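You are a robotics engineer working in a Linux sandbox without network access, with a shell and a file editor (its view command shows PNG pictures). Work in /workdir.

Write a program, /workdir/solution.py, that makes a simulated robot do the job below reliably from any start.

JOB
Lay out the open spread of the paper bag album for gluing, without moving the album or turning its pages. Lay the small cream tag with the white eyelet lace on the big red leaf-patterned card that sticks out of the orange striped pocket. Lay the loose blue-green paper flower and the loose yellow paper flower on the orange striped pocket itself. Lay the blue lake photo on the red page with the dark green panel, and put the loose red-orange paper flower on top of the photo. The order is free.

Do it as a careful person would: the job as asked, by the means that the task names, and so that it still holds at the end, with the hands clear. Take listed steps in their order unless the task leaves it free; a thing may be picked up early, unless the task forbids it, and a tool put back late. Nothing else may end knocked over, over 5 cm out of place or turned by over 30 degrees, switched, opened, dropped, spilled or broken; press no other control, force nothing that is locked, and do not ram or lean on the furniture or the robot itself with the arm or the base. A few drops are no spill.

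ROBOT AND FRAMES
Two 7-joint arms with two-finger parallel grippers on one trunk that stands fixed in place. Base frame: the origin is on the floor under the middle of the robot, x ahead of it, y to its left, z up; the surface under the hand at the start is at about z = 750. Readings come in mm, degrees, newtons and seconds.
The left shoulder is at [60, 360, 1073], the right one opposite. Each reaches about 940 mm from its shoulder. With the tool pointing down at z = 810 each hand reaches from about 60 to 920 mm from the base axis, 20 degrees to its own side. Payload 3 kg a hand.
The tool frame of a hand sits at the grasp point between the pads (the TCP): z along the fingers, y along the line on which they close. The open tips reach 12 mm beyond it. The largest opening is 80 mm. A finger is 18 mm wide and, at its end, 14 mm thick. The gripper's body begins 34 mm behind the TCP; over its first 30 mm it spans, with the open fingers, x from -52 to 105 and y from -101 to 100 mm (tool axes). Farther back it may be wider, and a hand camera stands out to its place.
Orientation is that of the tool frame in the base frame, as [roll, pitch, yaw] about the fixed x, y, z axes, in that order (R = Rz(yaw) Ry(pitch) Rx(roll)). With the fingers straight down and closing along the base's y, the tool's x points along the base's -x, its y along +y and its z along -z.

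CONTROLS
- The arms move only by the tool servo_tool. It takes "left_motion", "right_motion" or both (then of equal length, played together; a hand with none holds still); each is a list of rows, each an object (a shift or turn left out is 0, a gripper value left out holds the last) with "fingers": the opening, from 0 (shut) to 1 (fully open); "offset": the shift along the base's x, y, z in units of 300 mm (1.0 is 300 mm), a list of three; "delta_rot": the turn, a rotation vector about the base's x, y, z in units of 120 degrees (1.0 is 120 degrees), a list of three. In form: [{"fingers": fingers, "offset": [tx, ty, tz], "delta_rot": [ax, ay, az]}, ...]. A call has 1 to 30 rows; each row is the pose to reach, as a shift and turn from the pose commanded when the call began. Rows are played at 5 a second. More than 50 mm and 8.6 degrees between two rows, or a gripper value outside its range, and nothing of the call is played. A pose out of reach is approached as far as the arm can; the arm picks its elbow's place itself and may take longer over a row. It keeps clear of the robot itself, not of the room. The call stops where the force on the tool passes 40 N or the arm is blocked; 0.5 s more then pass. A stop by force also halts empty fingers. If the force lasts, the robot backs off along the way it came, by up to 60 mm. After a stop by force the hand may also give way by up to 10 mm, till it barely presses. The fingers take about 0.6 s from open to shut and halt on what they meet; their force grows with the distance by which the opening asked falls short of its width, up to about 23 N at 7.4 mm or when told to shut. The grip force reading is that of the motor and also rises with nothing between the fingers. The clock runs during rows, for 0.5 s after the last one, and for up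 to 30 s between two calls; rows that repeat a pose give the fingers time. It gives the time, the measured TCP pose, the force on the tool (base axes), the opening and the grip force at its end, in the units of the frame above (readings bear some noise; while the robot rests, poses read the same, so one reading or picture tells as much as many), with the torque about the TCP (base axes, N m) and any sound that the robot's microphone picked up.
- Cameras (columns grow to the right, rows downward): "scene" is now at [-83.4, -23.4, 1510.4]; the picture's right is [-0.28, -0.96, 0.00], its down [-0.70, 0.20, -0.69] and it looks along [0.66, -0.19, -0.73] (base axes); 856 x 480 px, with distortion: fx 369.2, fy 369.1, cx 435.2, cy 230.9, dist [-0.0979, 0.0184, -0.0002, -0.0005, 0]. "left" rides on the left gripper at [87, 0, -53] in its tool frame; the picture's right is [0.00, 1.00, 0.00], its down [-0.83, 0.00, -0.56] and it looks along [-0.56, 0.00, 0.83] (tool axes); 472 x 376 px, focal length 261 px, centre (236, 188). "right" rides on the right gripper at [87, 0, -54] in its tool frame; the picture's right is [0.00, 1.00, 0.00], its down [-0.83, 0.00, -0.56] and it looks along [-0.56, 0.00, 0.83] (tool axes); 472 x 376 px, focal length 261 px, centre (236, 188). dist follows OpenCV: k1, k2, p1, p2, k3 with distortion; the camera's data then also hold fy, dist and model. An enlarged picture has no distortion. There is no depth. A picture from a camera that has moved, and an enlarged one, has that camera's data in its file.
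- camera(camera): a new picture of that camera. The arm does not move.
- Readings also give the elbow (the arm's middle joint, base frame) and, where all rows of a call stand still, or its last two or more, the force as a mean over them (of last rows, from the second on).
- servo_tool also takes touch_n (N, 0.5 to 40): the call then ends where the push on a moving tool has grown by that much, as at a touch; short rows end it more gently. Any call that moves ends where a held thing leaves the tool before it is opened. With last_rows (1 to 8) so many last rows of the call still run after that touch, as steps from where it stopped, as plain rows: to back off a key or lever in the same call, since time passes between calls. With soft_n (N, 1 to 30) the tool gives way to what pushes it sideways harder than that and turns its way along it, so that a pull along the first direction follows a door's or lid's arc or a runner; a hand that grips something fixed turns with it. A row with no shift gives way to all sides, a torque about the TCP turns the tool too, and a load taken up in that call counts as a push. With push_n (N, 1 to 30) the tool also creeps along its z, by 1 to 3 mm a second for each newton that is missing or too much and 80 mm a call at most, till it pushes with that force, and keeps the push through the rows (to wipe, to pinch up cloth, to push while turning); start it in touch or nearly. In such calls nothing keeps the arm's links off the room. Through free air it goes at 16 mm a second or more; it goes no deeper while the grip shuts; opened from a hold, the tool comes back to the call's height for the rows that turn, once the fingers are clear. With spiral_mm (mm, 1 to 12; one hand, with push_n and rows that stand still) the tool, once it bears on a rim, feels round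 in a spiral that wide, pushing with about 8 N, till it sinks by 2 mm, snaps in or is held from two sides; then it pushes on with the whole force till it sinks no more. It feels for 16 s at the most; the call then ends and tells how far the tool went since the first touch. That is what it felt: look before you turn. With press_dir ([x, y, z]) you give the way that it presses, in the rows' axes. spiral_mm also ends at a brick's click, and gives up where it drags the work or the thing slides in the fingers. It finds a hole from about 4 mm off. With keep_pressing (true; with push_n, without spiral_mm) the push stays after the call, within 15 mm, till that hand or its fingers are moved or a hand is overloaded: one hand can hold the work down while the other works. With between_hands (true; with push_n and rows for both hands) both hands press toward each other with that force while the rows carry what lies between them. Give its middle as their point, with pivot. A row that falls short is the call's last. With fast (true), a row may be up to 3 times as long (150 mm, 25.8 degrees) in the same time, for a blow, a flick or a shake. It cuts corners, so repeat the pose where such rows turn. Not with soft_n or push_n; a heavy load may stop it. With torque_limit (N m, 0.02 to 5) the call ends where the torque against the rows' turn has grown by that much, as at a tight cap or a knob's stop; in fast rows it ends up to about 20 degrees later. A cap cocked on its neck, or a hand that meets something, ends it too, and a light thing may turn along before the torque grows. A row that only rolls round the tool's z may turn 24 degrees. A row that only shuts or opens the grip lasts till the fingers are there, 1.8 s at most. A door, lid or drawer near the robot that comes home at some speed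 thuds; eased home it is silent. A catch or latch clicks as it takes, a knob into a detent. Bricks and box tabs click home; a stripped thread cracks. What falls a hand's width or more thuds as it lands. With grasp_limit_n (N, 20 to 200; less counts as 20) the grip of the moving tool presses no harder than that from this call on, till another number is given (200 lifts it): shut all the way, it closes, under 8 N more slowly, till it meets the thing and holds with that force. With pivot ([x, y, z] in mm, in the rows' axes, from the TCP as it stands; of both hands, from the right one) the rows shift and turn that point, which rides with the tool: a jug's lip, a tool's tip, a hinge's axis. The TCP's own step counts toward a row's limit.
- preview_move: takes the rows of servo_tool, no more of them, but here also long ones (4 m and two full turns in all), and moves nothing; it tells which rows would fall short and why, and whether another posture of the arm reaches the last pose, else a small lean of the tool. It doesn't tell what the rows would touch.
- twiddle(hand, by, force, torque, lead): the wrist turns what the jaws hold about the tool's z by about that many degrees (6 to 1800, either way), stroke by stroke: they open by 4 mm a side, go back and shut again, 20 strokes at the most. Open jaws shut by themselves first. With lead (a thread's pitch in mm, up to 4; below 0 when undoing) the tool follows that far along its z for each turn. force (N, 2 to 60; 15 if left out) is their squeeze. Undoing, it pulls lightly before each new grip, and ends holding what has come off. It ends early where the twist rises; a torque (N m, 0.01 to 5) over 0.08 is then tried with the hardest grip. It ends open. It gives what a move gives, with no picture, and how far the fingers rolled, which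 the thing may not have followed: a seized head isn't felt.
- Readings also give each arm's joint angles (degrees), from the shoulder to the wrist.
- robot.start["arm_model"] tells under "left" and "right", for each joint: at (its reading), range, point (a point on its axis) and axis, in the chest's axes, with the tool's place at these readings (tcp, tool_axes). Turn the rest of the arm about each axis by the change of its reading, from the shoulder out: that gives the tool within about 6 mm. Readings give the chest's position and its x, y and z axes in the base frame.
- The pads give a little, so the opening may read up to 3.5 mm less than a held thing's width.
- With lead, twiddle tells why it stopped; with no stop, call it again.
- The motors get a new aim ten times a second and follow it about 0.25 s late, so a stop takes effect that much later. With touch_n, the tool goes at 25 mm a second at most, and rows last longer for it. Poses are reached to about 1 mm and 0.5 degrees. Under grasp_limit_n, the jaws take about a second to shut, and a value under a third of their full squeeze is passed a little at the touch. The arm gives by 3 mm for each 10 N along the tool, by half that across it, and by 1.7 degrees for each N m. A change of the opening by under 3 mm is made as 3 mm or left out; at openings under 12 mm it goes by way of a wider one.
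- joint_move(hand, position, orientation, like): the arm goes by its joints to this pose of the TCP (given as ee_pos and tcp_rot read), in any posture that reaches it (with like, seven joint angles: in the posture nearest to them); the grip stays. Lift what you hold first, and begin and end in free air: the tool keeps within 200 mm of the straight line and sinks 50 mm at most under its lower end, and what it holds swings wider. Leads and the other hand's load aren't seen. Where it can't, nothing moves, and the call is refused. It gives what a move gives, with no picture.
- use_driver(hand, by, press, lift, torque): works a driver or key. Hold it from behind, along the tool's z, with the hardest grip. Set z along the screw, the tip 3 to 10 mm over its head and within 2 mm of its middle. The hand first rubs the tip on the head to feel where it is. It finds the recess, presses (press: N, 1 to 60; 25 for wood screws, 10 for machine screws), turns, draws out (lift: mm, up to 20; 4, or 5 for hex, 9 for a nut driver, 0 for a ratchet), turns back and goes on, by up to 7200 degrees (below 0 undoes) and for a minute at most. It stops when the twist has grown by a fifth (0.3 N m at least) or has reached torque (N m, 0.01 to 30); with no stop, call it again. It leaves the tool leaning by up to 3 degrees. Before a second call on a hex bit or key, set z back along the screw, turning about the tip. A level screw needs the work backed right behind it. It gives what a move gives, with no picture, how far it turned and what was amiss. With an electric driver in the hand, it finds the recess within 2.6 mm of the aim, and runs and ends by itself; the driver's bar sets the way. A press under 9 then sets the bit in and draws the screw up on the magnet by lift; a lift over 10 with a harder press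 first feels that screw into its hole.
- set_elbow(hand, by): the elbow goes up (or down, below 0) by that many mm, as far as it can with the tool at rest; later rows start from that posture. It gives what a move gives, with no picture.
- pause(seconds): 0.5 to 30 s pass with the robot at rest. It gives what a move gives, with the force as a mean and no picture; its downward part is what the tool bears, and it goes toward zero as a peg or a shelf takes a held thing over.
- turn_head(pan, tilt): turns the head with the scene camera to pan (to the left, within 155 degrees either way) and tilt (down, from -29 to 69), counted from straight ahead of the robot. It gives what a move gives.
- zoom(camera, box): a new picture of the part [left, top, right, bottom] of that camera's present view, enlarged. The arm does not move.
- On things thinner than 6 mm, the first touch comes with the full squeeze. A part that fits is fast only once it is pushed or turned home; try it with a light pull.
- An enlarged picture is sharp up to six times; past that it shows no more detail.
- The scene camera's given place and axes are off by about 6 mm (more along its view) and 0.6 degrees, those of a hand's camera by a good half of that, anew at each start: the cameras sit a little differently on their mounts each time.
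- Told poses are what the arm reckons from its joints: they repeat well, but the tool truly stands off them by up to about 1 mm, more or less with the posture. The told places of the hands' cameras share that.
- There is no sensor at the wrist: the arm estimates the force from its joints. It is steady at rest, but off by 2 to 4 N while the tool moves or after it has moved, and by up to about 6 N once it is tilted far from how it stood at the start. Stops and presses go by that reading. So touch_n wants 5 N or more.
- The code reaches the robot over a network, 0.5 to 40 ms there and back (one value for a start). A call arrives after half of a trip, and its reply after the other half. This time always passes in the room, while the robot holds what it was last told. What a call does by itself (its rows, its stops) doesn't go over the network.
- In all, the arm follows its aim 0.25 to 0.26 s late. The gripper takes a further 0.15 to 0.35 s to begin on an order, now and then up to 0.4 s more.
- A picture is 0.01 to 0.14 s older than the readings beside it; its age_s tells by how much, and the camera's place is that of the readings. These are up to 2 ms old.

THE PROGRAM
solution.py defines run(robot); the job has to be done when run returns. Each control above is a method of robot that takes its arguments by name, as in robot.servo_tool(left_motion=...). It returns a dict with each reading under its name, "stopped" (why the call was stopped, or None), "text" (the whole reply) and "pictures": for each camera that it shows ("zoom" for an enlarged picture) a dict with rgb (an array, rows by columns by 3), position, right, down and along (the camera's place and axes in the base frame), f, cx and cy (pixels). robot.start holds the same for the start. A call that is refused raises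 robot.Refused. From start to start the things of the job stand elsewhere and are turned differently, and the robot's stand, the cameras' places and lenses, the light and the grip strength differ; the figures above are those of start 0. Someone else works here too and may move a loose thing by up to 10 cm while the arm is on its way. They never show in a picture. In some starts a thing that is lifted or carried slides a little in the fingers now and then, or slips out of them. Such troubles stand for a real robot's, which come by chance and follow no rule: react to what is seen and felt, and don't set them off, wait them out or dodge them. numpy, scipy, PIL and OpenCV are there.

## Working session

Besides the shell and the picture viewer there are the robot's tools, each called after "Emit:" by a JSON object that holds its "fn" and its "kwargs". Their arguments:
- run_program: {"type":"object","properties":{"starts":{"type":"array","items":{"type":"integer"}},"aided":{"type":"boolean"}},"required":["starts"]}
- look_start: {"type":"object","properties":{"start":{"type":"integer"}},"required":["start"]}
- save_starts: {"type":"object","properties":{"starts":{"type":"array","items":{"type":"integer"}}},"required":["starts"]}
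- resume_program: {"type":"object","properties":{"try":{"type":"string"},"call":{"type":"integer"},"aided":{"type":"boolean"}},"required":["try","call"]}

Start 0 reads:
clock: 0.0
left_ee_pos: [626.5, 203.1, 999.8]
left_tcp_rot: [-180.0, 0.0, -180.0]
left_ft_force: [0.0, 0.0, 0.0]
left_wrist_torque: [0.0, 0.0, 0.0]
left_gripper_width: 79.9
left_gripper_force: 0.0
left_joint angles: [10.5, 11.1, 5.2, 115.2, -1.2, 53.7, 16.3]
left_elbow: [198.0, 327.0, 1367.1]
right_ee_pos: [505.0, -350.0, 979.0]
right_tcp_rot: [-180.0, 0.0, 179.9]
right_ft_force: [0.0, 0.0, 0.0]
right_wrist_torque: [0.0, 0.0, 0.0]
right_gripper_width: 79.9
right_gripper_force: 0.1
right_joint angles: [-0.5, -10.0, 1.7, 144.8, 0.5, 45.1, 1.0]
right_elbow: [86.9, -357.9, 1399.0]
chest position: [0.3, -0.1, 1072.9]
chest axes: [[1.0, 0.0, 0.0], [0.0, 1.0, 0.0], [0.0, 0.0, 1.0]]
head pan, tilt: [-16.2, 46.7]
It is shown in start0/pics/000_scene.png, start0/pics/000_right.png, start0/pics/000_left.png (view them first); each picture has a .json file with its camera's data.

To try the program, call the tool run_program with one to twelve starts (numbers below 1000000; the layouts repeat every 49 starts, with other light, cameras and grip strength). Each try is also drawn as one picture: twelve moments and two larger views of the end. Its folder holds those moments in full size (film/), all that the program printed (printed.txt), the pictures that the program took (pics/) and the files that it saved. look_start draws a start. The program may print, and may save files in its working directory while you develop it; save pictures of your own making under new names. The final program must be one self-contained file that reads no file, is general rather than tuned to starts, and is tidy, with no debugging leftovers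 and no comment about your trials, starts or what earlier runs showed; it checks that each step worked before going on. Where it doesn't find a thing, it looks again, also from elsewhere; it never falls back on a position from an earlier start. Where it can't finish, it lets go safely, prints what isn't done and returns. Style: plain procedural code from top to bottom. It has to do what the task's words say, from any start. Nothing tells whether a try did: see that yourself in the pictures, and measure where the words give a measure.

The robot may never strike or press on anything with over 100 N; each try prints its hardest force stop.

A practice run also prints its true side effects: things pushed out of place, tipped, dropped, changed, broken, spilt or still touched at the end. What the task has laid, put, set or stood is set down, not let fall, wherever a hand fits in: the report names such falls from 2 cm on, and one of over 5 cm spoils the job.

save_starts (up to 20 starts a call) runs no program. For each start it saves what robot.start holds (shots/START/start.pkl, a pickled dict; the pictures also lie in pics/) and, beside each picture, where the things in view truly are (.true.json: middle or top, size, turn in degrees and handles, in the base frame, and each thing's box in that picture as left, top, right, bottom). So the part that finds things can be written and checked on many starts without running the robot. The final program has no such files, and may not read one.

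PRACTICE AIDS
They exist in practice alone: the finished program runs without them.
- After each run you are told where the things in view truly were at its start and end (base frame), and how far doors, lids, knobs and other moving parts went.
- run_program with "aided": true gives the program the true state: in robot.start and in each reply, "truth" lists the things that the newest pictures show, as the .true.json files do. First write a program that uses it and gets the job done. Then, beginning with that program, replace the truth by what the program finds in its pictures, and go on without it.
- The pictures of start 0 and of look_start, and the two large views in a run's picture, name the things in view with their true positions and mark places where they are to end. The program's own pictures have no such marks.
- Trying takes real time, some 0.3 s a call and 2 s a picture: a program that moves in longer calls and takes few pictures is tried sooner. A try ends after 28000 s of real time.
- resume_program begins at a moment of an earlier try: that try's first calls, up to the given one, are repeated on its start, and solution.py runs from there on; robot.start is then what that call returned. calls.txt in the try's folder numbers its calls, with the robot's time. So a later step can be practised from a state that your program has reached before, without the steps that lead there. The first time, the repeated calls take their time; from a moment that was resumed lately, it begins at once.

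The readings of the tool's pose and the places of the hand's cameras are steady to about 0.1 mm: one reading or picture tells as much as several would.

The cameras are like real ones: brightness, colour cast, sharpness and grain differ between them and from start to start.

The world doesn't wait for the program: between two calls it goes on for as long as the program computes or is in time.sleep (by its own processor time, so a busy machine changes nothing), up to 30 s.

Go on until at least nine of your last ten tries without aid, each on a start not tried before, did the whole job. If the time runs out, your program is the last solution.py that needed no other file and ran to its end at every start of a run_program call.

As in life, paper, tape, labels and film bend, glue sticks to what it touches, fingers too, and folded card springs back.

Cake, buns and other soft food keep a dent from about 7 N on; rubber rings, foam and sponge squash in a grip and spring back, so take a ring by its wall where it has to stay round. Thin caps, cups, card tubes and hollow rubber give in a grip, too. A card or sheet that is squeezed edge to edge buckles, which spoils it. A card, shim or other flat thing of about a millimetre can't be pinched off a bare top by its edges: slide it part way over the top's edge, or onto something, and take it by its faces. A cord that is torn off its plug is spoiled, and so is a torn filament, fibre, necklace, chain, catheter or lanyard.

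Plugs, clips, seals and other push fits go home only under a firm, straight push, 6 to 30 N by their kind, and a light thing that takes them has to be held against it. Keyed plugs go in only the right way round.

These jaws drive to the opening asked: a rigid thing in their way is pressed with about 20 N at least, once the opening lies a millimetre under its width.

```bash
cd /workdir; ls -laR . | head -50; cat start0/pics/*.json; nproc; free -g; python3 -c "import cv2, scipy, numpy; print(cv2.__version__, scipy.__version__, numpy.__version__)"; pip list 2>/dev/null
```

```text
.:
total 16
drwxr-xr-x  4 agent agent 4096 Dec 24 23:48 .
drwxr-xr-x 22 root  root  4096 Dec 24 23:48 ..
drwxr-xr-x  2 agent agent 4096 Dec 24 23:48 pics
drwxr-xr-x  3 agent agent 4096 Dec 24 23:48 start0

./pics:
total 8
drwxr-xr-x 2 agent agent 4096 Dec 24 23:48 .
drwxr-xr-x 4 agent agent 4096 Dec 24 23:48 ..

./start0:
total 12
drwxr-xr-x 3 agent agent 4096 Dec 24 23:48 .
drwxr-xr-x 4 agent agent 4096 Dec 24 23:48 ..
drwxr-xr-x 2 agent agent 4096 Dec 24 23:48 pics

./start0/pics:
total 1004
drwxr-xr-x 2 agent agent   4096 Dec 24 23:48 .
drwxr-xr-x 3 agent agent   4096 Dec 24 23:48 ..
-rw-r--r-- 1 agent agent    195 Jan  1  1970 000_left.json
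-rw-r--r-- 1 agent agent 252659 Jan  1  1970 000_left.png
-rw-r--r-- 1 agent agent    194 Jan  1  1970 000_right.json
-rw-r--r-- 1 agent agent 228556 Jan  1  1970 000_right.png
-rw-r--r-- 1 agent agent    277 Jan  1  1970 000_scene.json
-rw-r--r-- 1 agent agent 521904 Jan  1  1970 000_scene.png
{"position": [539.8, 203.0, 1053.8], "right": [-0.0006, 1.0, -0.0008], "down": [0.8276, 0.0009, 0.5614], "along": [0.5614, -0.0004, -0.8276], "f": 260.9, "cx": 236.0, "cy": 188.0, "age_s": 0.048}{"position": [419.3, -349.8, 1032.2], "right": [0.0017, 1.0, 0.0001], "down": [0.8276, -0.0014, 0.5614], "along": [0.5614, -0.0008, -0.8276], "f": 260.9, "cx": 236.0, "cy": 188.0, "age_s": 0.05}{"position": [-83.4, -23.4, 1510.4], "right": [-0.2789, -0.9603, 0.0], "down": [-0.6988, 0.2029, -0.6859], "along": [0.6587, -0.1913, -0.7277], "f": 369.2, "cx": 435.2, "cy": 230.9, "fy": 369.1, "dist": [-0.0979, 0.0184, -0.0002, -0.0005, 0], "model": "radial", "age_s": 0.042}2
               total        used        free      shared  buff/cache   available
Mem:               3           0           3           0           0           3
Swap:              0           0           0
4.12.0 1.16.1 2.3.5
```

View /workdir/start0/pics/000_scene.png

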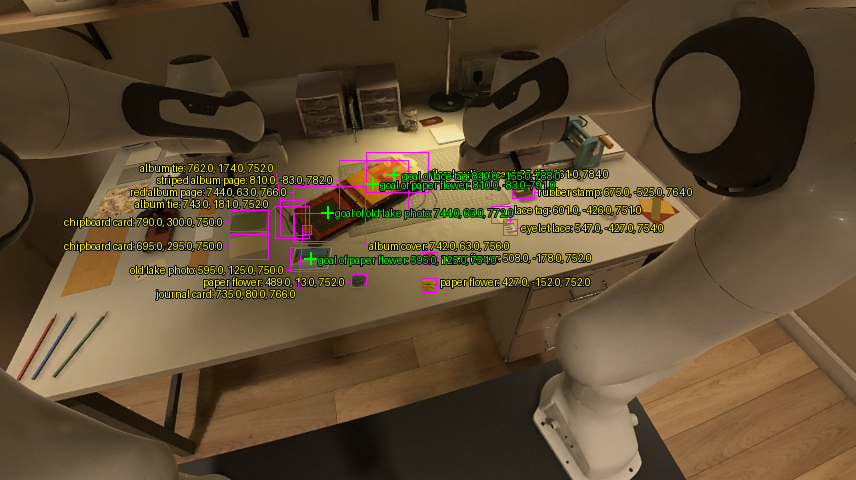

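View /workdir/start0/pics/000_right.png

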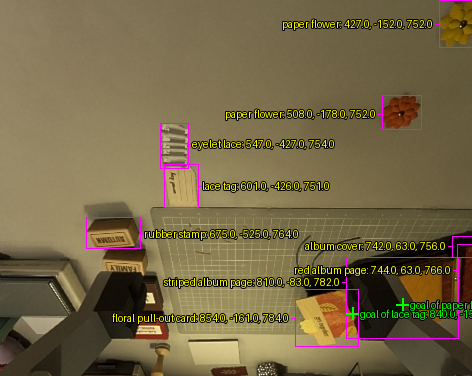

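View /workdir/start0/pics/000_left.png

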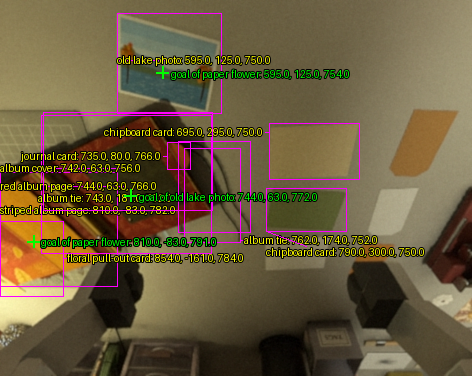

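Emit:
{"fn": "save_starts", "kwargs": {"starts": [0,1,2,3,4,5,6,7,8,9,10,11,12,13,14,15,16,17,18,19]}}

```text
shots/0: start.pkl, pics/000_scene.true.json, pics/000_right.true.json, pics/000_left.true.json
shots/1: start.pkl, pics/000_scene.true.json, pics/000_right.true.json, pics/000_left.true.json
shots/2: start.pkl, pics/000_scene.true.json, pics/000_right.true.json, pics/000_left.true.json
shots/3: start.pkl, pics/000_scene.true.json, pics/000_right.true.json, pics/000_left.true.json
shots/4: start.pkl, pics/000_scene.true.json, pics/000_right.true.json, pics/000_left.true.json
shots/5: start.pkl, pics/000_scene.true.json, pics/000_right.true.json, pics/000_left.true.json
shots/6: start.pkl, pics/000_scene.true.json, pics/000_right.true.json, pics/000_left.true.json
shots/7: start.pkl, pics/000_scene.true.json, pics/000_right.true.json, pics/000_left.true.json
shots/8: start.pkl, pics/000_scene.true.json, pics/000_right.true.json, pics/000_left.true.json
shots/9: start.pkl, pics/000_scene.true.json, pics/000_right.true.json, pics/000_left.true.json
shots/10: start.pkl, pics/000_scene.true.json, pics/000_right.true.json, pics/000_left.true.json
shots/11: start.pkl, pics/000_scene.true.json, pics/000_right.true.json, pics/000_left.true.json
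shots/12: start.pkl, pics/000_scene.true.json, pics/000_right.true.json, pics/000_left.true.json
shots/13: start.pkl, pics/000_scene.true.json, pics/000_right.true.json, pics/000_left.true.json
shots/14: start.pkl, pics/000_scene.true.json, pics/000_right.true.json, pics/000_left.true.json
shots/15: start.pkl, pics/000_scene.true.json, pics/000_right.true.json, pics/000_left.true.json
shots/16: start.pkl, pics/000_scene.true.json, pics/000_right.true.json, pics/000_left.true.json
shots/17: start.pkl, pics/000_scene.true.json, pics/000_right.true.json, pics/000_left.true.json
shots/18: start.pkl, pics/000_scene.true.json, pics/000_right.true.json, pics/000_left.true.json
shots/19: start.pkl, pics/000_scene.true.json, pics/000_right.true.json, pics/000_left.true.json
```

```bash
cd /workdir; ls shots/0 shots/0/pics; cat shots/0/pics/000_scene.true.json; python3 -c "
import pickle
s=pickle.load(open('shots/0/start.pkl','rb'))
for k,v in s.items():
    if k=='pictures':
        for c,p in v.items(): print(c,{a:(b if a!='rgb' else b.shape) for a,b in p.items()})
    else: print(k,':',v)
"
```

```text
shots/0:
pics
start.pkl

shots/0/pics:
000_left.json
000_left.png
000_left.true.json
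000_right.json
000_right.png
000_right.true.json
000_scene.json
000_scene.png
000_scene.true.json
{"time_s": 0.0, "things": [{"name": "paper flower", "centre": [489.0, 13.0, 752.0], "size": [36.0, 34.0, 5.0], "yaw": -59.0, "tilt": 0, "foot_top_z": [750.0, 755.0], "box": [351, 274, 366, 287]}, {"name": "striped album page", "centre": [810.0, -83.0, 782.0], "handles": [[793.0, -168.0, 782.0]], "moves": "turns", "axis": [-0.91, -0.41, 0.0], "pivot": [775.0, -10.0, 779.0], "now": -0.0, "shut_open": [0.0, 180.0], "box": [339, 160, 408, 211]}, {"name": "lace tag", "centre": [601.0, -426.0, 751.0], "size": [76.0, 40.0, 1.0], "yaw": 179.0, "tilt": 0, "foot_top_z": [750.0, 751.0], "box": [491, 206, 510, 223]}, {"name": "floral pull-out card", "centre": [854.0, -161.0, 784.0], "size": [174.0, 166.0, 1.0], "yaw": -66.0, "tilt": 1, "foot_top_z": [781.0, 787.0], "handles": [[887.0, -227.0, 782.0]], "box": [366, 152, 428, 192]}, {"name": "old lake photo", "centre": [595.0, 125.0, 750.0], "size": [102.0, 76.0, 1.0], "yaw": 76.0, "tilt": 0, "foot_top_z": [750.0, 751.0], "box": [290, 247, 333, 271]}, {"name": "red album page", "centre": [744.0, 63.0, 766.0], "handles": [[669.0, 109.0, 766.0]], "moves": "turns", "axis": [-0.91, -0.41, 0.0], "pivot": [775.0, -10.0, 779.0], "now": 180.5, "shut_open": [0.0, 180.0], "box": [293, 186, 365, 241]}, {"name": "paper flower", "centre": [427.0, -152.0, 752.0], "size": [36.0, 34.0, 5.0], "yaw": 84.0, "tilt": 0, "foot_top_z": [750.0, 755.0], "box": [421, 278, 436, 292]}, {"name": "paper flower", "centre": [508.0, -178.0, 752.0], "size": [36.0, 34.0, 5.0], "yaw": 166.0, "tilt": 0, "foot_top_z": [750.0, 755.0], "box": [422, 252, 437, 264]}, {"name": "eyelet lace", "centre": [547.0, -427.0, 754.0], "corners": [[574.0, -413.0, 759.0], [523.0, -409.0, 754.0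], [519.0, -439.0, 755.0], [574.0, -443.0, 757.0]], "top_z": 759.0, "own_corners": [[574.0, -413.0, 759.0], [523.0, -409.0, 754.0], [519.0, -439.0, 755.0], [574.0, -443.0, 757.0]], "lies_open": 0.72, "box": [503, 219, 517, 235]}, {"name": "chipboard card", "centre": [695.0, 295.0, 750.0], "size": [105.0, 74.0, 1.0], "yaw": -87.0, "tilt": 0, "foot_top_z": [750.0, 751.0], "box": [229, 231, 268, 259]}, {"name": "album tie", "centre": [743.0, 181.0, 752.0], "corners": [[832.0, 220.0, 751.0], [832.0, 220.0, 751.0], [680.0, 145.0, 752.0], [685.0, 122.0, 756.0]], "top_z": 756.0, "box": [275, 206, 309, 238]}, {"name": "album tie", "centre": [762.0, 174.0, 752.0], "corners": [[854.0, 203.0, 751.0], [854.0, 203.0, 751.0], [690.0, 139.0, 752.0], [692.0, 125.0, 756.0]], "top_z": 756.0, "box": [280, 200, 305, 235]}, {"name": "journal card", "centre": [735.0, 80.0, 766.0], "size": [150.0, 136.0, 1.0], "yaw": 114.0, "tilt": 179, "foot_top_z": [765.0, 767.0], "handles": [[690.0, 132.0, 765.0]], "box": [302, 225, 311, 234]}, {"name": "album cover", "centre": [742.0, 63.0, 756.0], "handles": [[669.0, 109.0, 757.0]], "moves": "turns", "axis": [-0.91, -0.41, 0.0], "pivot": [775.0, -10.0, 779.0], "now": 180.5, "shut_open": [0.0, 180.0], "box": [294, 213, 365, 243]}, {"name": "chipboard card", "centre": [790.0, 300.0, 750.0], "size": [105.0, 74.0, 1.0], "yaw": -94.0, "tilt": 0, "foot_top_z": [750.0, 751.0], "box": [229, 210, 268, 234]}, {"name": "rubber stamp", "centre": [675.0, -525.0, 764.0], "size": [58.0, 34.0, 28.0], "yaw": -84.0, "tilt": 0, "foot_top_z": [750.0, 778.0], "box": [512, 185, 534, 198]}]}stopped : None
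text : clock: 0.0
left_ee_pos: [626.5, 203.1, 999.8]
left_tcp_rot: [-180.0, 0.0, -180.0]
left_ft_force: [0.0, 0.0, 0.0]
left_wrist_torque: [0.0, 0.0, 0.0]
left_gripper_width: 79.9
left_gripper_force: 0.0
left_joint angles: [10.5, 11.1, 5.2, 115.2, -1.2, 53.7, 16.3]
left_elbow: [198.0, 327.0, 1367.1]
right_ee_pos: [505.0, -350.0, 979.0]
right_tcp_rot: [-180.0, 0.0, 179.9]
right_ft_force: [0.0, 0.0, 0.0]
right_wrist_torque: [0.0, 0.0, 0.0]
right_gripper_width: 79.9
right_gripper_force: 0.1
right_joint angles: [-0.5, -10.0, 1.7, 144.8, 0.5, 45.1, 1.0]
right_elbow: [86.9, -357.9, 1399.0]
chest position: [0.3, -0.1, 1072.9]
chest axes: [[1.0, 0.0, 0.0], [0.0, 1.0, 0.0], [0.0, 0.0, 1.0]]
head pan, tilt: [-16.2, 46.7]
clock : 0.0
left_ee_pos : [626.5, 203.1, 999.8]
left_tcp_rot : [-180.0, 0.0, -180.0]
left_ft_force : [0.0, 0.0, 0.0]
left_wrist_torque : [0.0, 0.0, 0.0]
left_gripper_width : 79.9
left_gripper_force : 0.0
left_joint angles : [10.5, 11.1, 5.2, 115.2, -1.2, 53.7, 16.3]
left_elbow : [198.0, 327.0, 1367.1]
right_ee_pos : [505.0, -350.0, 979.0]
right_tcp_rot : [-180.0, 0.0, 179.9]
right_ft_force : [0.0, 0.0, 0.0]
right_wrist_torque : [0.0, 0.0, 0.0]
right_gripper_width : 79.9
right_gripper_force : 0.1
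right_joint angles : [-0.5, -10.0, 1.7, 144.8, 0.5, 45.1, 1.0]
right_elbow : [86.9, -357.9, 1399.0]
chest position : [0.3, -0.1, 1072.9]
chest axes : [[1.0, 0.0, 0.0], [0.0, 1.0, 0.0], [0.0, 0.0, 1.0]]
head pan, tilt : [-16.2, 46.7]
scene {'position': array([ -83.4,  -23.4, 1510.4]), 'right': array([-0.2789, -0.9603,  0.    ]), 'down': array([-0.6988,  0.2029, -0.6859]), 'along': array([ 0.6587, -0.1913, -0.7277]), 'f': 369.2, 'cx': 435.2, 'cy': 230.9, 'fy': 369.1, 'dist': array([-0.0979,  0.0184, -0.0002, -0.0005,  0.    ]), 'model': 'radial', 'age_s': 0.042, 'rgb': (480, 856, 3)}
right {'position': array([ 419.3, -349.8, 1032.2]), 'right': array([1.7e-03, 1.0e+00, 1.0e-04]), 'down': array([ 0.8276, -0.0014,  0.5614]), 'along': array([ 5.614e-01, -8.000e-04, -8.276e-01]), 'f': 260.9, 'cx': 236.0, 'cy': 188.0, 'age_s': 0.05, 'rgb': (376, 472, 3)}
left {'position': array([ 539.8,  203. , 1053.8]), 'right': array([-6.e-04,  1.e+00, -8.e-04]), 'down': array([0.8276, 0.0009, 0.5614]), 'along': array([ 5.614e-01, -4.000e-04, -8.276e-01]), 'f': 260.9, 'cx': 236.0, 'cy': 188.0, 'age_s': 0.048, 'rgb': (376, 472, 3)}
arm_model : {'left': {'at': [10.49, 11.08, 5.19, 115.23, -1.23, 53.7, 16.32], 'range': [[-164.0, 164.0], [-99.0, 99.0], [-164.0, 164.0], [6.0, 174.0], [-164.0, 164.0], [-33.0, 179.0], [-209.0, 119.0]], 'point': [[60.0, 360.0, 0.0], [60.0, 360.0, 0.0], [119.7, 348.9, 310.1], [197.6, 326.9, 294.3], [542.1, 228.0, 133.7], [542.1, 228.0, 133.7], [626.7, 203.2, 26.8]], 'axis': [[0.0, 0.0, -1.0], [0.182, 0.9833, 0.0], [-0.189, 0.035, -0.9814], [0.2685, 0.9631, -0.0174], [-0.7739, 0.2264, 0.5915], [0.2808, 0.9598, -0.0001], [-0.0006, 0.0002, 1.0]], 'slides': [False, False, False, False, False, False, False], 'tcp': [626.7, 203.2, -73.2], 'tool_axes': [[-1.0, -0.0002, -0.0006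], [-0.0002, 1.0, -0.0002], [0.0006, -0.0002, -1.0]]}, 'right': {'at': [-0.47, -9.96, 1.75, 144.84, 0.49, 45.09, 1.04], 'range': [[-164.0, 164.0], [-99.0, 99.0], [-164.0, 164.0], [6.0, 174.0], [-164.0, 164.0], [-33.0, 179.0], [-209.0, 119.0]], 'point': [[60.0, -360.0, 0.0], [60.0, -360.0, 0.0], [5.3, -359.5, 311.2], [86.6, -357.7, 325.5], [416.8, -351.6, 113.0], [416.8, -351.6, 113.0], [504.8, -350.1, 6.0]], 'axis': [[0.0, 0.0, 1.0], [0.0082, 1.0, 0.0], [-0.173, 0.0014, 0.9849], [-0.0218, 0.9998, -0.0053], [0.7084, 0.0117, -0.7057], [-0.0158, 0.9999, 0.0008], [0.0005, 0.0008, -1.0]], 'slides': [False, False, False, False, False, False, False], 'tcp': [504.9, -350.1, -94.0], 'tool_axes': [[-1.0, 0.0023, -0.0005], [0.0023, 1.0, 0.0008], [0.0005, 0.0008, -1.0]]}}
```

Emit:
{"fn": "save_starts", "kwargs": {"starts": [20,21,22,23,24,25,26,27,28,29]}}

```text
shots/20: start.pkl, pics/000_scene.true.json, pics/000_right.true.json, pics/000_left.true.json
shots/21: start.pkl, pics/000_scene.true.json, pics/000_right.true.json, pics/000_left.true.json
shots/22: start.pkl, pics/000_scene.true.json, pics/000_right.true.json, pics/000_left.true.json
shots/23: start.pkl, pics/000_scene.true.json, pics/000_right.true.json, pics/000_left.true.json
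shots/24: start.pkl, pics/000_scene.true.json, pics/000_right.true.json, pics/000_left.true.json
shots/25: start.pkl, pics/000_scene.true.json, pics/000_right.true.json, pics/000_left.true.json
shots/26: start.pkl, pics/000_scene.true.json, pics/000_right.true.json, pics/000_left.true.json
shots/27: start.pkl, pics/000_scene.true.json, pics/000_right.true.json, pics/000_left.true.json
shots/28: start.pkl, pics/000_scene.true.json, pics/000_right.true.json, pics/000_left.true.json
shots/29: start.pkl, pics/000_scene.true.json, pics/000_right.true.json, pics/000_left.true.json
```

```bash
cd /workdir; mkdir -p tmp; cat > tmp/m.py <<'E'
import pickle, numpy as np, cv2, json
ims=[]
for i in range(12):
    s=pickle.load(open(f'shots/{i}/start.pkl','rb'))
    im=s['pictures']['scene']['rgb'][:,:,::-1].copy()
    im=im[100:360,150:700]
    cv2.putText(im,str(i),(5,20),0,0.7,(0,255,0),2)
    ims.append(im)
cv2.imwrite('tmp/m.png',np.vstack([np.hstack(ims[i:i+3]) for i in range(0,12,3)]))
s=pickle.load(open(f'shots/0/start.pkl','rb'))
cv2.imwrite('tmp/a.png',cv2.resize(np.hstack([s['pictures'][c]['rgb'][:,:,::-1] for c in ['right','left']]),None,fx=2,fy=2,interpolation=cv2.INTER_CUBIC))
cv2.imwrite('tmp/b.png',cv2.resize(s['pictures']['scene']['rgb'][:,:,::-1],None,fx=2,fy=2,interpolation=cv2.INTER_CUBIC))
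for i in range(30):
    t=json.load(open(f'shots/{i}/pics/000_scene.true.json'))['things']
    s=pickle.load(open(f'shots/{i}/start.pkl','rb'))
    print(i,s['left_ee_pos'],s['right_ee_pos'],s['head pan, tilt'],s['chest position'])
    for x in sorted(t,key=lambda x:x['name']):
        if x['name'] in('paper flower','lace tag','old lake photo','eyelet lace','floral pull-out card','striped album page','red album page'):
            print('    ',x['name'],x['centre'],x.get('size',''),x.get('yaw',''),x.get('axis',''),x.get('top_z',''))
E
python3 tmp/m.py
```

```text
0 [626.5, 203.1, 999.8] [505.0, -350.0, 979.0] [-16.2, 46.7] [0.3, -0.1, 1072.9]
     eyelet lace [547.0, -427.0, 754.0]    759.0
     floral pull-out card [854.0, -161.0, 784.0] [174.0, 166.0, 1.0] -66.0  
     lace tag [601.0, -426.0, 751.0] [76.0, 40.0, 1.0] 179.0  
     old lake photo [595.0, 125.0, 750.0] [102.0, 76.0, 1.0] 76.0  
     paper flower [489.0, 13.0, 752.0] [36.0, 34.0, 5.0] -59.0  
     paper flower [427.0, -152.0, 752.0] [36.0, 34.0, 5.0] 84.0  
     paper flower [508.0, -178.0, 752.0] [36.0, 34.0, 5.0] 166.0  
     red album page [744.0, 63.0, 766.0]   [-0.91, -0.41, 0.0] 
     striped album page [810.0, -83.0, 782.0]   [-0.91, -0.41, 0.0] 
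1 [574.5, 286.6, 1058.8] [633.4, -285.1, 1061.9] [12.2, 36.0] [0.1, 0.0, 1073.0]
     eyelet lace [482.0, -389.0, 754.0]    759.0
     floral pull-out card [904.0, -61.0, 784.0] [174.0, 166.0, 1.0] -66.0  
     lace tag [531.0, -368.0, 751.0] [76.0, 40.0, 1.0] -160.0  
     old lake photo [577.0, 408.0, 750.0] [102.0, 76.0, 1.0] -12.0  
     paper flower [559.0, 253.0, 752.0] [36.0, 34.0, 5.0] -42.0  
     paper flower [538.0, -173.0, 752.0] [36.0, 34.0, 5.0] 158.0  
     paper flower [580.0, 164.0, 752.0] [36.0, 34.0, 5.0] 120.0  
     red album page [794.0, 163.0, 766.0]   [-0.91, -0.41, 0.0] 
     striped album page [860.0, 17.0, 782.0]   [-0.91, -0.41, 0.0] 
2 [607.3, 150.4, 1018.4] [527.8, -269.8, 1046.3] [2.0, 49.6] [-0.0, -0.1, 1073.1]
     eyelet lace [483.0, -173.0, 754.0]    759.0
     floral pull-out card [854.0, -162.0, 784.0] [174.0, 166.0, 1.0] -66.0  
     lace tag [497.0, -121.0, 751.0] [76.0, 40.0, 1.0] -108.0  
     old lake photo [426.0, -6.0, 750.0] [102.0, 76.0, 1.0] -53.0  
     paper flower [622.0, 61.0, 752.0] [36.0, 34.0, 5.0] -69.0  
     paper flower [518.0, -264.0, 752.0] [36.0, 34.0, 5.0] -15.0  
     paper flower [596.0, -87.0, 752.0] [36.0, 34.0, 5.0] -55.0  
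     red album page [744.0, 63.0, 766.0]   [-0.91, -0.41, 0.0] 
     striped album page [810.0, -83.0, 782.0]   [-0.91, -0.41, 0.0] 
3 [434.5, 291.0, 1067.4] [573.4, -128.5, 1029.0] [9.4, 48.3] [-0.1, -0.0, 1073.0]
     eyelet lace [405.0, -240.0, 754.0]    759.0
     floral pull-out card [854.0, -61.0, 784.0] [174.0, 166.0, 1.0] -66.0  
     lace tag [443.0, -278.0, 751.0] [76.0, 40.0, 1.0] 132.0  
     old lake photo [501.0, 514.0, 750.0] [102.0, 76.0, 1.0] 39.0  
     paper flower [620.0, 312.0, 752.0] [36.0, 34.0, 5.0] 21.0  
     paper flower [594.0, 10.0, 752.0] [36.0, 34.0, 5.0] 95.0  
     paper flower [480.0, 98.0, 752.0] [36.0, 34.0, 5.0] 36.0  
     red album page [744.0, 163.0, 766.0]   [-0.91, -0.41, 0.0] 
     striped album page [810.0, 17.0, 782.0]   [-0.91, -0.41, 0.0] 
4 [548.9, 220.0, 1039.1] [614.3, -270.6, 1037.8] [-13.9, 51.9] [-0.0, -0.1, 1073.0]
     eyelet lace [486.0, -81.0, 754.0]    759.0
     floral pull-out card [904.0, -61.0, 784.0] [174.0, 166.0, 1.0] -66.0  
     lace tag [527.0, -117.0, 751.0] [76.0, 40.0, 1.0] 136.0  
     old lake photo [490.0, 183.0, 750.0] [102.0, 76.0, 1.0] -44.0  
     paper flower [625.0, -65.0, 752.0] [36.0, 34.0, 5.0] -89.0  
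     paper flower [618.0, -281.0, 752.0] [36.0, 34.0, 5.0] 141.0  
     paper flower [482.0, 63.0, 752.0] [36.0, 34.0, 5.0] -145.0  
     red album page [794.0, 163.0, 766.0]   [-0.91, -0.41, 0.0] 
     striped album page [860.0, 17.0, 782.0]   [-0.91, -0.41, 0.0] 
5 [593.8, 203.7, 1010.6] [482.8, -271.0, 1047.9] [-27.7, 55.3] [-0.3, -0.0, 1072.9]
     eyelet lace [516.0, -415.0, 754.0]    759.0
     floral pull-out card [804.0, -112.0, 784.0] [174.0, 166.0, 1.0] -66.0  
     lace tag [467.0, -392.0, 751.0] [76.0, 40.0, 1.0] -27.0  
     old lake photo [384.0, 7.0, 750.0] [102.0, 76.0, 1.0] 54.0  
     paper flower [451.0, 204.0, 752.0] [36.0, 34.0, 5.0] -112.0  
     paper flower [514.0, 63.0, 752.0] [36.0, 34.0, 5.0] -91.0  
     paper flower [544.0, -89.0, 752.0] [36.0, 34.0, 5.0] 34.0  
     red album page [694.0, 113.0, 766.0]   [-0.91, -0.41, 0.0] 
     striped album page [760.0, -33.0, 782.0]   [-0.91, -0.41, 0.0] 
6 [561.4, 228.1, 1016.2] [654.0, -211.4, 1061.6] [-3.2, 53.3] [-0.0, -0.0, 1073.1]
     floral pull-out card [904.0, -112.0, 784.0] [174.0, 166.0, 1.0] -66.0  
     lace tag [452.0, -77.0, 751.0] [76.0, 40.0, 1.0] 107.0  
     old lake photo [508.0, 292.0, 750.0] [102.0, 76.0, 1.0] 99.0  
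     paper flower [651.0, 251.0, 752.0] [36.0, 34.0, 5.0] -51.0  
     paper flower [498.0, -209.0, 752.0] [36.0, 34.0, 5.0] -32.0  
     paper flower [544.0, 17.0, 752.0] [36.0, 34.0, 5.0] -62.0  
     red album page [794.0, 113.0, 766.0]   [-0.91, -0.41, 0.0] 
     striped album page [860.0, -33.0, 782.0]   [-0.91, -0.41, 0.0] 
7 [613.2, 301.7, 961.8] [612.2, -176.6, 990.8] [-1.5, 48.4] [-0.0, 0.1, 1073.0]
     floral pull-out card [854.0, -62.0, 784.0] [174.0, 166.0, 1.0] -66.0  
     lace tag [472.0, -440.0, 751.0] [76.0, 40.0, 1.0] 142.0  
     old lake photo [418.0, 377.0, 750.0] [102.0, 76.0, 1.0] -148.0  
     paper flower [418.0, 229.0, 752.0] [36.0, 34.0, 5.0] 29.0  
     paper flower [458.0, 13.0, 752.0] [36.0, 34.0, 5.0] -101.0  
     paper flower [581.0, -105.0, 752.0] [36.0, 34.0, 5.0] 163.0  
     red album page [744.0, 163.0, 766.0]   [-0.91, -0.41, 0.0] 
     striped album page [810.0, 17.0, 782.0]   [-0.91, -0.41, 0.0] 
8 [549.0, 217.9, 981.5] [595.7, -240.5, 971.3] [13.1, 49.7] [0.1, 0.1, 1073.0]
     eyelet lace [395.0, -139.0, 754.0]    759.0
     floral pull-out card [854.0, -112.0, 784.0] [174.0, 166.0, 1.0] -66.0  
     lace tag [442.0, -165.0, 751.0] [76.0, 40.0, 1.0] 149.0  
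     old lake photo [494.0, 435.0, 750.0] [102.0, 76.0, 1.0] -150.0  
     paper flower [436.0, -25.0, 752.0] [36.0, 34.0, 5.0] 162.0  
     paper flower [507.0, 34.0, 752.0] [36.0, 34.0, 5.0] 162.0  
     paper flower [434.0, -86.0, 752.0] [36.0, 34.0, 5.0] 129.0  
     red album page [744.0, 113.0, 766.0]   [-0.91, -0.41, 0.0] 
     striped album page [810.0, -33.0, 782.0]   [-0.91, -0.41, 0.0] 
9 [636.2, 286.8, 966.5] [630.4, -140.3, 963.7] [7.7, 37.5] [0.2, -0.1, 1073.0]
     eyelet lace [513.0, -272.0, 754.0]    759.0
     floral pull-out card [904.0, -61.0, 784.0] [174.0, 166.0, 1.0] -66.0  
     lace tag [516.0, -218.0, 751.0] [76.0, 40.0, 1.0] -95.0  
     old lake photo [507.0, 451.0, 750.0] [102.0, 76.0, 1.0] -127.0  
     paper flower [448.0, -27.0, 752.0] [36.0, 34.0, 5.0] -25.0  
     paper flower [548.0, 69.0, 752.0] [36.0, 34.0, 5.0] 123.0  
     paper flower [653.0, 199.0, 752.0] [36.0, 34.0, 5.0] 162.0  
     red album page [794.0, 163.0, 766.0]   [-0.91, -0.41, 0.0] 
     striped album page [860.0, 17.0, 782.0]   [-0.91, -0.41, 0.0] 
10 [607.2, 209.7, 967.5] [586.3, -346.0, 980.4] [-15.7, 46.4] [0.1, 0.2, 1073.2]
     eyelet lace [569.0, -350.0, 754.0]    759.0
     floral pull-out card [854.0, -112.0, 784.0] [174.0, 166.0, 1.0] -66.0  
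     lace tag [554.0, -298.0, 751.0] [76.0, 40.0, 1.0] -76.0  
     old lake photo [461.0, 60.0, 750.0] [102.0, 76.0, 1.0] -167.0  
     paper flower [513.0, 209.0, 752.0] [36.0, 34.0, 5.0] -11.0  
     paper flower [562.0, -177.0, 752.0] [36.0, 34.0, 5.0] 52.0  
     paper flower [451.0, -106.0, 752.0] [36.0, 34.0, 5.0] -111.0  
     red album page [744.0, 113.0, 766.0]   [-0.91, -0.41, 0.0] 
     striped album page [810.0, -33.0, 782.0]   [-0.91, -0.41, 0.0] 
11 [486.6, 268.9, 1056.2] [504.5, -192.7, 1014.5] [-12.4, 52.0] [0.0, 0.1, 1073.1]
     eyelet lace [334.0, -340.0, 754.0]    759.0
     floral pull-out card [804.0, -62.0, 784.0] [174.0, 166.0, 1.0] -66.0  
     lace tag [358.0, -389.0, 751.0] [76.0, 40.0, 1.0] 114.0  
     old lake photo [524.0, 380.0, 750.0] [102.0, 76.0, 1.0] 3.0  
     paper flower [566.0, 281.0, 752.0] [36.0, 34.0, 5.0] 140.0  
     paper flower [437.0, -98.0, 752.0] [36.0, 34.0, 5.0] -142.0  
     paper flower [484.0, 167.0, 752.0] [36.0, 34.0, 5.0] -106.0  
     red album page [694.0, 163.0, 766.0]   [-0.91, -0.41, 0.0] 
     striped album page [760.0, 17.0, 782.0]   [-0.91, -0.41, 0.0] 
12 [595.6, 273.7, 973.9] [552.5, -151.7, 1039.8] [-8.9, 52.8] [-0.1, 0.1, 1073.0]
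     eyelet lace [456.0, -2.0, 754.0]    759.0
     floral pull-out card [904.0, -112.0, 784.0] [174.0, 166.0, 1.0] -66.0  
     lace tag [510.0, -10.0, 751.0] [76.0, 40.0, 1.0] 169.0  
     old lake photo [556.0, 457.0, 750.0] [102.0, 76.0, 1.0] 23.0  
     paper flower [642.0, 26.0, 752.0] [36.0, 34.0, 5.0] -66.0  
     paper flower [495.0, -332.0, 752.0] [36.0, 34.0, 5.0] 102.0  
     paper flower [607.0, 133.0, 752.0] [36.0, 34.0, 5.0] -107.0  
     red album page [794.0, 113.0, 766.0]   [-0.91, -0.41, 0.0] 
     striped album page [860.0, -33.0, 782.0]   [-0.91, -0.41, 0.0] 
13 [657.1, 185.6, 995.1] [522.5, -230.5, 1001.5] [10.0, 54.9] [-0.1, -0.0, 1073.0]
     eyelet lace [383.0, -241.0, 754.0]    759.0
     floral pull-out card [854.0, -112.0, 784.0] [174.0, 166.0, 1.0] -66.0  
     lace tag [434.0, -259.0, 751.0] [76.0, 40.0, 1.0] 159.0  
     old lake photo [538.0, 134.0, 750.0] [102.0, 76.0, 1.0] -94.0  
     paper flower [617.0, 158.0, 752.0] [36.0, 34.0, 5.0] -132.0  
     paper flower [518.0, -245.0, 752.0] [36.0, 34.0, 5.0] -36.0  
     paper flower [482.0, -156.0, 752.0] [36.0, 34.0, 5.0] 20.0  
     red album page [744.0, 113.0, 766.0]   [-0.91, -0.41, 0.0] 
     striped album page [810.0, -33.0, 782.0]   [-0.91, -0.41, 0.0] 
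14 [569.9, 256.1, 1027.9] [556.7, -236.4, 1045.5] [-10.4, 45.4] [0.0, -0.2, 1072.9]
     eyelet lace [626.0, -277.0, 754.0]    759.0
     floral pull-out card [904.0, -62.0, 784.0] [174.0, 166.0, 1.0] -66.0  
     lace tag [572.0, -279.0, 751.0] [76.0, 40.0, 1.0] -1.0  
     old lake photo [461.0, 289.0, 750.0] [102.0, 76.0, 1.0] -71.0  
     paper flower [657.0, 326.0, 752.0] [36.0, 34.0, 5.0] 165.0  
     paper flower [571.0, -78.0, 752.0] [36.0, 34.0, 5.0] 100.0  
     paper flower [664.0, -9.0, 752.0] [36.0, 34.0, 5.0] -78.0  
     red album page [794.0, 163.0, 766.0]   [-0.91, -0.41, 0.0] 
     striped album page [860.0, 17.0, 782.0]   [-0.91, -0.41, 0.0] 
15 [520.0, 222.6, 1052.8] [515.3, -212.1, 1028.3] [13.5, 52.7] [-0.1, 0.0, 1073.2]
     eyelet lace [520.0, -98.0, 754.0]    759.0
     floral pull-out card [904.0, -112.0, 784.0] [174.0, 166.0, 1.0] -66.0  
     lace tag [497.0, -147.0, 751.0] [76.0, 40.0, 1.0] 62.0  
     old lake photo [588.0, 250.0, 750.0] [102.0, 76.0, 1.0] 56.0  
     paper flower [446.0, 5.0, 752.0] [36.0, 34.0, 5.0] 134.0  
     paper flower [643.0, -140.0, 752.0] [36.0, 34.0, 5.0] 129.0  
     paper flower [630.0, -250.0, 752.0] [36.0, 34.0, 5.0] 105.0  
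     red album page [794.0, 113.0, 766.0]   [-0.91, -0.41, 0.0] 
     striped album page [860.0, -33.0, 782.0]   [-0.91, -0.41, 0.0] 
16 [515.4, 198.2, 1042.3] [666.9, -201.5, 979.5] [-1.7, 49.2] [0.1, 0.1, 1072.9]
     eyelet lace [459.0, -335.0, 754.0]    759.0
     floral pull-out card [904.0, -62.0, 784.0] [174.0, 166.0, 1.0] -66.0  
     lace tag [456.0, -281.0, 751.0] [76.0, 40.0, 1.0] -89.0  
     old lake photo [497.0, 515.0, 750.0] [102.0, 76.0, 1.0] 40.0  
     paper flower [478.0, -81.0, 752.0] [36.0, 34.0, 5.0] -16.0  
     paper flower [571.0, -160.0, 752.0] [36.0, 34.0, 5.0] -103.0  
     paper flower [569.0, -66.0, 752.0] [36.0, 34.0, 5.0] 178.0  
     red album page [794.0, 163.0, 766.0]   [-0.91, -0.41, 0.0] 
     striped album page [860.0, 17.0, 782.0]   [-0.91, -0.41, 0.0] 
17 [593.0, 297.9, 963.2] [574.3, -322.5, 981.9] [16.3, 42.2] [0.0, 0.1, 1073.0]
     eyelet lace [524.0, -346.0, 754.0]    759.0
     floral pull-out card [854.0, -112.0, 784.0] [174.0, 166.0, 1.0] -66.0  
     lace tag [566.0, -312.0, 751.0] [76.0, 40.0, 1.0] -143.0  
     old lake photo [447.0, 438.0, 750.0] [102.0, 76.0, 1.0] 106.0  
     paper flower [448.0, 184.0, 752.0] [36.0, 34.0, 5.0] -150.0  
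     paper flower [408.0, -312.0, 752.0] [36.0, 34.0, 5.0] -29.0  
     paper flower [490.0, -136.0, 752.0] [36.0, 34.0, 5.0] 50.0  
     red album page [744.0, 113.0, 766.0]   [-0.91, -0.41, 0.0] 
     striped album page [810.0, -33.0, 782.0]   [-0.91, -0.41, 0.0] 
18 [659.4, 186.2, 1041.1] [538.5, -223.2, 1045.6] [-17.5, 48.5] [0.0, 0.0, 1073.1]
     floral pull-out card [854.0, -111.0, 784.0] [174.0, 166.0, 1.0] -66.0  
     lace tag [498.0, -485.0, 751.0] [76.0, 40.0, 1.0] 139.0  
     old lake photo [414.0, 279.0, 750.0] [102.0, 76.0, 1.0] -156.0  
     paper flower [428.0, -17.0, 752.0] [36.0, 34.0, 5.0] -28.0  
     paper flower [557.0, -219.0, 752.0] [36.0, 34.0, 5.0] 107.0  
     paper flower [624.0, 162.0, 752.0] [36.0, 34.0, 5.0] 23.0  
     red album page [744.0, 113.0, 766.0]   [-0.91, -0.41, 0.0] 
     striped album page [810.0, -33.0, 782.0]   [-0.91, -0.41, 0.0] 
19 [548.5, 277.3, 1014.0] [588.6, -313.9, 1051.1] [18.0, 41.8] [-0.0, -0.0, 1073.0]
     floral pull-out card [804.0, -112.0, 784.0] [174.0, 166.0, 1.0] -66.0  
     lace tag [501.0, -78.0, 751.0] [76.0, 40.0, 1.0] -7.0  
     old lake photo [510.0, 152.0, 750.0] [102.0, 76.0, 1.0] -85.0  
     paper flower [429.0, 90.0, 752.0] [36.0, 34.0, 5.0] -77.0  
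     paper flower [383.0, -77.0, 752.0] [36.0, 34.0, 5.0] -136.0  
     paper flower [488.0, -142.0, 752.0] [36.0, 34.0, 5.0] 30.0  
     red album page [694.0, 113.0, 766.0]   [-0.91, -0.41, 0.0] 
     striped album page [760.0, -33.0, 782.0]   [-0.91, -0.41, 0.0] 
20 [576.5, 195.9, 1029.3] [513.7, -196.3, 984.1] [6.5, 44.8] [-0.0, 0.0, 1072.9]
     eyelet lace [563.0, -46.0, 754.0]    759.0
     floral pull-out card [904.0, -112.0, 784.0] [174.0, 166.0, 1.0] -66.0  
     lace tag [534.0, -92.0, 751.0] [76.0, 40.0, 1.0] 55.0  
     old lake photo [461.0, 359.0, 750.0] [102.0, 76.0, 1.0] -1.0  
     paper flower [437.0, 57.0, 752.0] [36.0, 34.0, 5.0] -6.0  
     paper flower [509.0, -333.0, 752.0] [36.0, 34.0, 5.0] 2.0  
     paper flower [678.0, 97.0, 752.0] [36.0, 34.0, 5.0] 62.0  
     red album page [794.0, 113.0, 766.0]   [-0.91, -0.41, 0.0] 
     striped album page [860.0, -33.0, 782.0]   [-0.91, -0.41, 0.0] 
21 [654.2, 187.7, 975.5] [504.3, -305.2, 1013.3] [9.4, 52.0] [-0.1, 0.0, 1073.0]
     eyelet lace [417.0, -391.0, 754.0]    759.0
     floral pull-out card [854.0, -112.0, 784.0] [174.0, 166.0, 1.0] -66.0  
     lace tag [468.0, -409.0, 751.0] [76.0, 40.0, 1.0] 158.0  
     old lake photo [452.0, 216.0, 750.0] [102.0, 76.0, 1.0] 149.0  
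     paper flower [455.0, -116.0, 752.0] [36.0, 34.0, 5.0] 56.0  
     paper flower [397.0, 6.0, 752.0] [36.0, 34.0, 5.0] 53.0  
     paper flower [536.0, 31.0, 752.0] [36.0, 34.0, 5.0] 79.0  
     red album page [744.0, 113.0, 766.0]   [-0.91, -0.41, 0.0] 
     striped album page [810.0, -33.0, 782.0]   [-0.91, -0.41, 0.0] 
22 [668.8, 114.5, 1047.8] [566.0, -345.5, 997.1] [-15.9, 57.5] [-0.1, -0.2, 1073.0]
     floral pull-out card [854.0, -112.0, 784.0] [174.0, 166.0, 1.0] -66.0  
     lace tag [501.0, -78.0, 751.0] [76.0, 40.0, 1.0] 39.0  
     old lake photo [468.0, 122.0, 750.0] [102.0, 76.0, 1.0] 16.0  
     paper flower [578.0, -121.0, 752.0] [36.0, 34.0, 5.0] 67.0  
     paper flower [480.0, -303.0, 752.0] [36.0, 34.0, 5.0] -129.0  
     paper flower [555.0, -286.0, 752.0] [36.0, 34.0, 5.0] 75.0  
     red album page [744.0, 113.0, 766.0]   [-0.91, -0.41, 0.0] 
     striped album page [810.0, -33.0, 782.0]   [-0.91, -0.41, 0.0] 
23 [552.7, 314.1, 971.7] [490.8, -197.5, 1032.8] [19.7, 51.9] [-0.0, -0.2, 1073.1]
     eyelet lace [579.0, -234.0, 754.0]    759.0
     floral pull-out card [854.0, -112.0, 784.0] [174.0, 166.0, 1.0] -66.0  
     lace tag [570.0, -181.0, 751.0] [76.0, 40.0, 1.0] -82.0  
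     old lake photo [440.0, 445.0, 750.0] [102.0, 76.0, 1.0] 12.0  
     paper flower [522.0, 198.0, 752.0] [36.0, 34.0, 5.0] -84.0  
     paper flower [601.0, -295.0, 752.0] [36.0, 34.0, 5.0] 160.0  
     paper flower [383.0, -4.0, 752.0] [36.0, 34.0, 5.0] -82.0  
     red album page [744.0, 113.0, 766.0]   [-0.91, -0.41, 0.0] 
     striped album page [810.0, -33.0, 782.0]   [-0.91, -0.41, 0.0] 
24 [572.5, 207.7, 1020.1] [530.2, -193.6, 986.7] [3.3, 56.4] [0.1, 0.1, 1072.9]
     eyelet lace [397.0, -425.0, 754.0]    759.0
     floral pull-out card [854.0, -162.0, 784.0] [174.0, 166.0, 1.0] -66.0  
     lace tag [392.0, -371.0, 751.0] [76.0, 40.0, 1.0] -87.0  
     old lake photo [455.0, 222.0, 750.0] [102.0, 76.0, 1.0] 25.0  
     paper flower [596.0, 145.0, 752.0] [36.0, 34.0, 5.0] -94.0  
     paper flower [479.0, 9.0, 752.0] [36.0, 34.0, 5.0] -61.0  
     paper flower [420.0, 15.0, 752.0] [36.0, 34.0, 5.0] 116.0  
     red album page [744.0, 63.0, 766.0]   [-0.91, -0.41, 0.0] 
     striped album page [810.0, -83.0, 782.0]   [-0.91, -0.41, 0.0] 
25 [486.9, 320.8, 1017.3] [556.6, -164.2, 1020.2] [26.4, 48.1] [0.0, -0.1, 1073.0]
     eyelet lace [533.0, -227.0, 754.0]    759.0
     floral pull-out card [854.0, -62.0, 784.0] [174.0, 166.0, 1.0] -66.0  
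     lace tag [499.0, -185.0, 751.0] [76.0, 40.0, 1.0] -53.0  
     old lake photo [499.0, 396.0, 750.0] [102.0, 76.0, 1.0] -5.0  
     paper flower [453.0, 118.0, 752.0] [36.0, 34.0, 5.0] -140.0  
     paper flower [616.0, -21.0, 752.0] [36.0, 34.0, 5.0] 12.0  
     paper flower [574.0, 105.0, 752.0] [36.0, 34.0, 5.0] -168.0  
     red album page [744.0, 163.0, 766.0]   [-0.91, -0.41, 0.0] 
     striped album page [810.0, 17.0, 782.0]   [-0.91, -0.41, 0.0] 
26 [614.1, 211.9, 1037.1] [458.8, -266.0, 1048.7] [-18.2, 56.4] [0.1, -0.0, 1073.1]
     eyelet lace [505.0, -349.0, 754.0]    759.0
     floral pull-out card [854.0, -111.0, 784.0] [174.0, 166.0, 1.0] -66.0  
     lace tag [451.0, -347.0, 751.0] [76.0, 40.0, 1.0] -5.0  
     old lake photo [505.0, 59.0, 750.0] [102.0, 76.0, 1.0] 95.0  
     paper flower [451.0, 153.0, 752.0] [36.0, 34.0, 5.0] 33.0  
     paper flower [550.0, -68.0, 752.0] [36.0, 34.0, 5.0] -171.0  
     paper flower [452.0, -83.0, 752.0] [36.0, 34.0, 5.0] 76.0  
     red album page [744.0, 113.0, 766.0]   [-0.91, -0.41, 0.0] 
     striped album page [810.0, -33.0, 782.0]   [-0.91, -0.41, 0.0] 
27 [621.3, 288.5, 1010.1] [581.9, -212.3, 1028.1] [-11.3, 51.8] [-0.1, -0.1, 1072.9]
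     eyelet lace [557.0, -333.0, 754.0]    759.0
     floral pull-out card [904.0, -62.0, 784.0] [174.0, 166.0, 1.0] -66.0  
     lace tag [590.0, -290.0, 751.0] [76.0, 40.0, 1.0] -130.0  
     old lake photo [538.0, 261.0, 750.0] [102.0, 76.0, 1.0] -20.0  
     paper flower [639.0, 144.0, 752.0] [36.0, 34.0, 5.0] -178.0  
     paper flower [633.0, -148.0, 752.0] [36.0, 34.0, 5.0] 16.0  
     paper flower [461.0, 101.0, 752.0] [36.0, 34.0, 5.0] -169.0  
     red album page [794.0, 163.0, 766.0]   [-0.91, -0.41, 0.0] 
     striped album page [860.0, 17.0, 782.0]   [-0.91, -0.41, 0.0] 
28 [542.8, 295.0, 1054.7] [557.8, -276.8, 1069.8] [16.6, 45.2] [-0.1, -0.1, 1072.9]
     eyelet lace [581.0, -157.0, 754.0]    759.0
     floral pull-out card [904.0, -112.0, 784.0] [174.0, 166.0, 1.0] -66.0  
     lace tag [634.0, -148.0, 751.0] [76.0, 40.0, 1.0] -172.0  
     old lake photo [598.0, 410.0, 750.0] [102.0, 76.0, 1.0] -54.0  
     paper flower [429.0, 107.0, 752.0] [36.0, 34.0, 5.0] 89.0  
     paper flower [494.0, -37.0, 752.0] [36.0, 34.0, 5.0] -53.0  
     paper flower [650.0, -281.0, 752.0] [36.0, 34.0, 5.0] -178.0  
     red album page [794.0, 113.0, 766.0]   [-0.91, -0.41, 0.0] 
     striped album page [860.0, -33.0, 782.0]   [-0.91, -0.41, 0.0] 
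29 [586.8, 299.2, 1037.0] [499.6, -158.1, 983.8] [-6.0, 44.8] [-0.1, 0.1, 1073.0]
     eyelet lace [532.0, -226.0, 754.0]    759.0
     floral pull-out card [854.0, -62.0, 784.0] [174.0, 166.0, 1.0] -66.0  
     lace tag [480.0, -215.0, 751.0] [76.0, 40.0, 1.0] -14.0  
     old lake photo [531.0, 283.0, 750.0] [102.0, 76.0, 1.0] 161.0  
     paper flower [577.0, -31.0, 752.0] [36.0, 34.0, 5.0] -82.0  
     paper flower [467.0, -61.0, 752.0] [36.0, 34.0, 5.0] 51.0  
     paper flower [423.0, 76.0, 752.0] [36.0, 34.0, 5.0] -137.0  
     red album page [744.0, 163.0, 766.0]   [-0.91, -0.41, 0.0] 
     striped album page [810.0, 17.0, 782.0]   [-0.91, -0.41, 0.0] 
```

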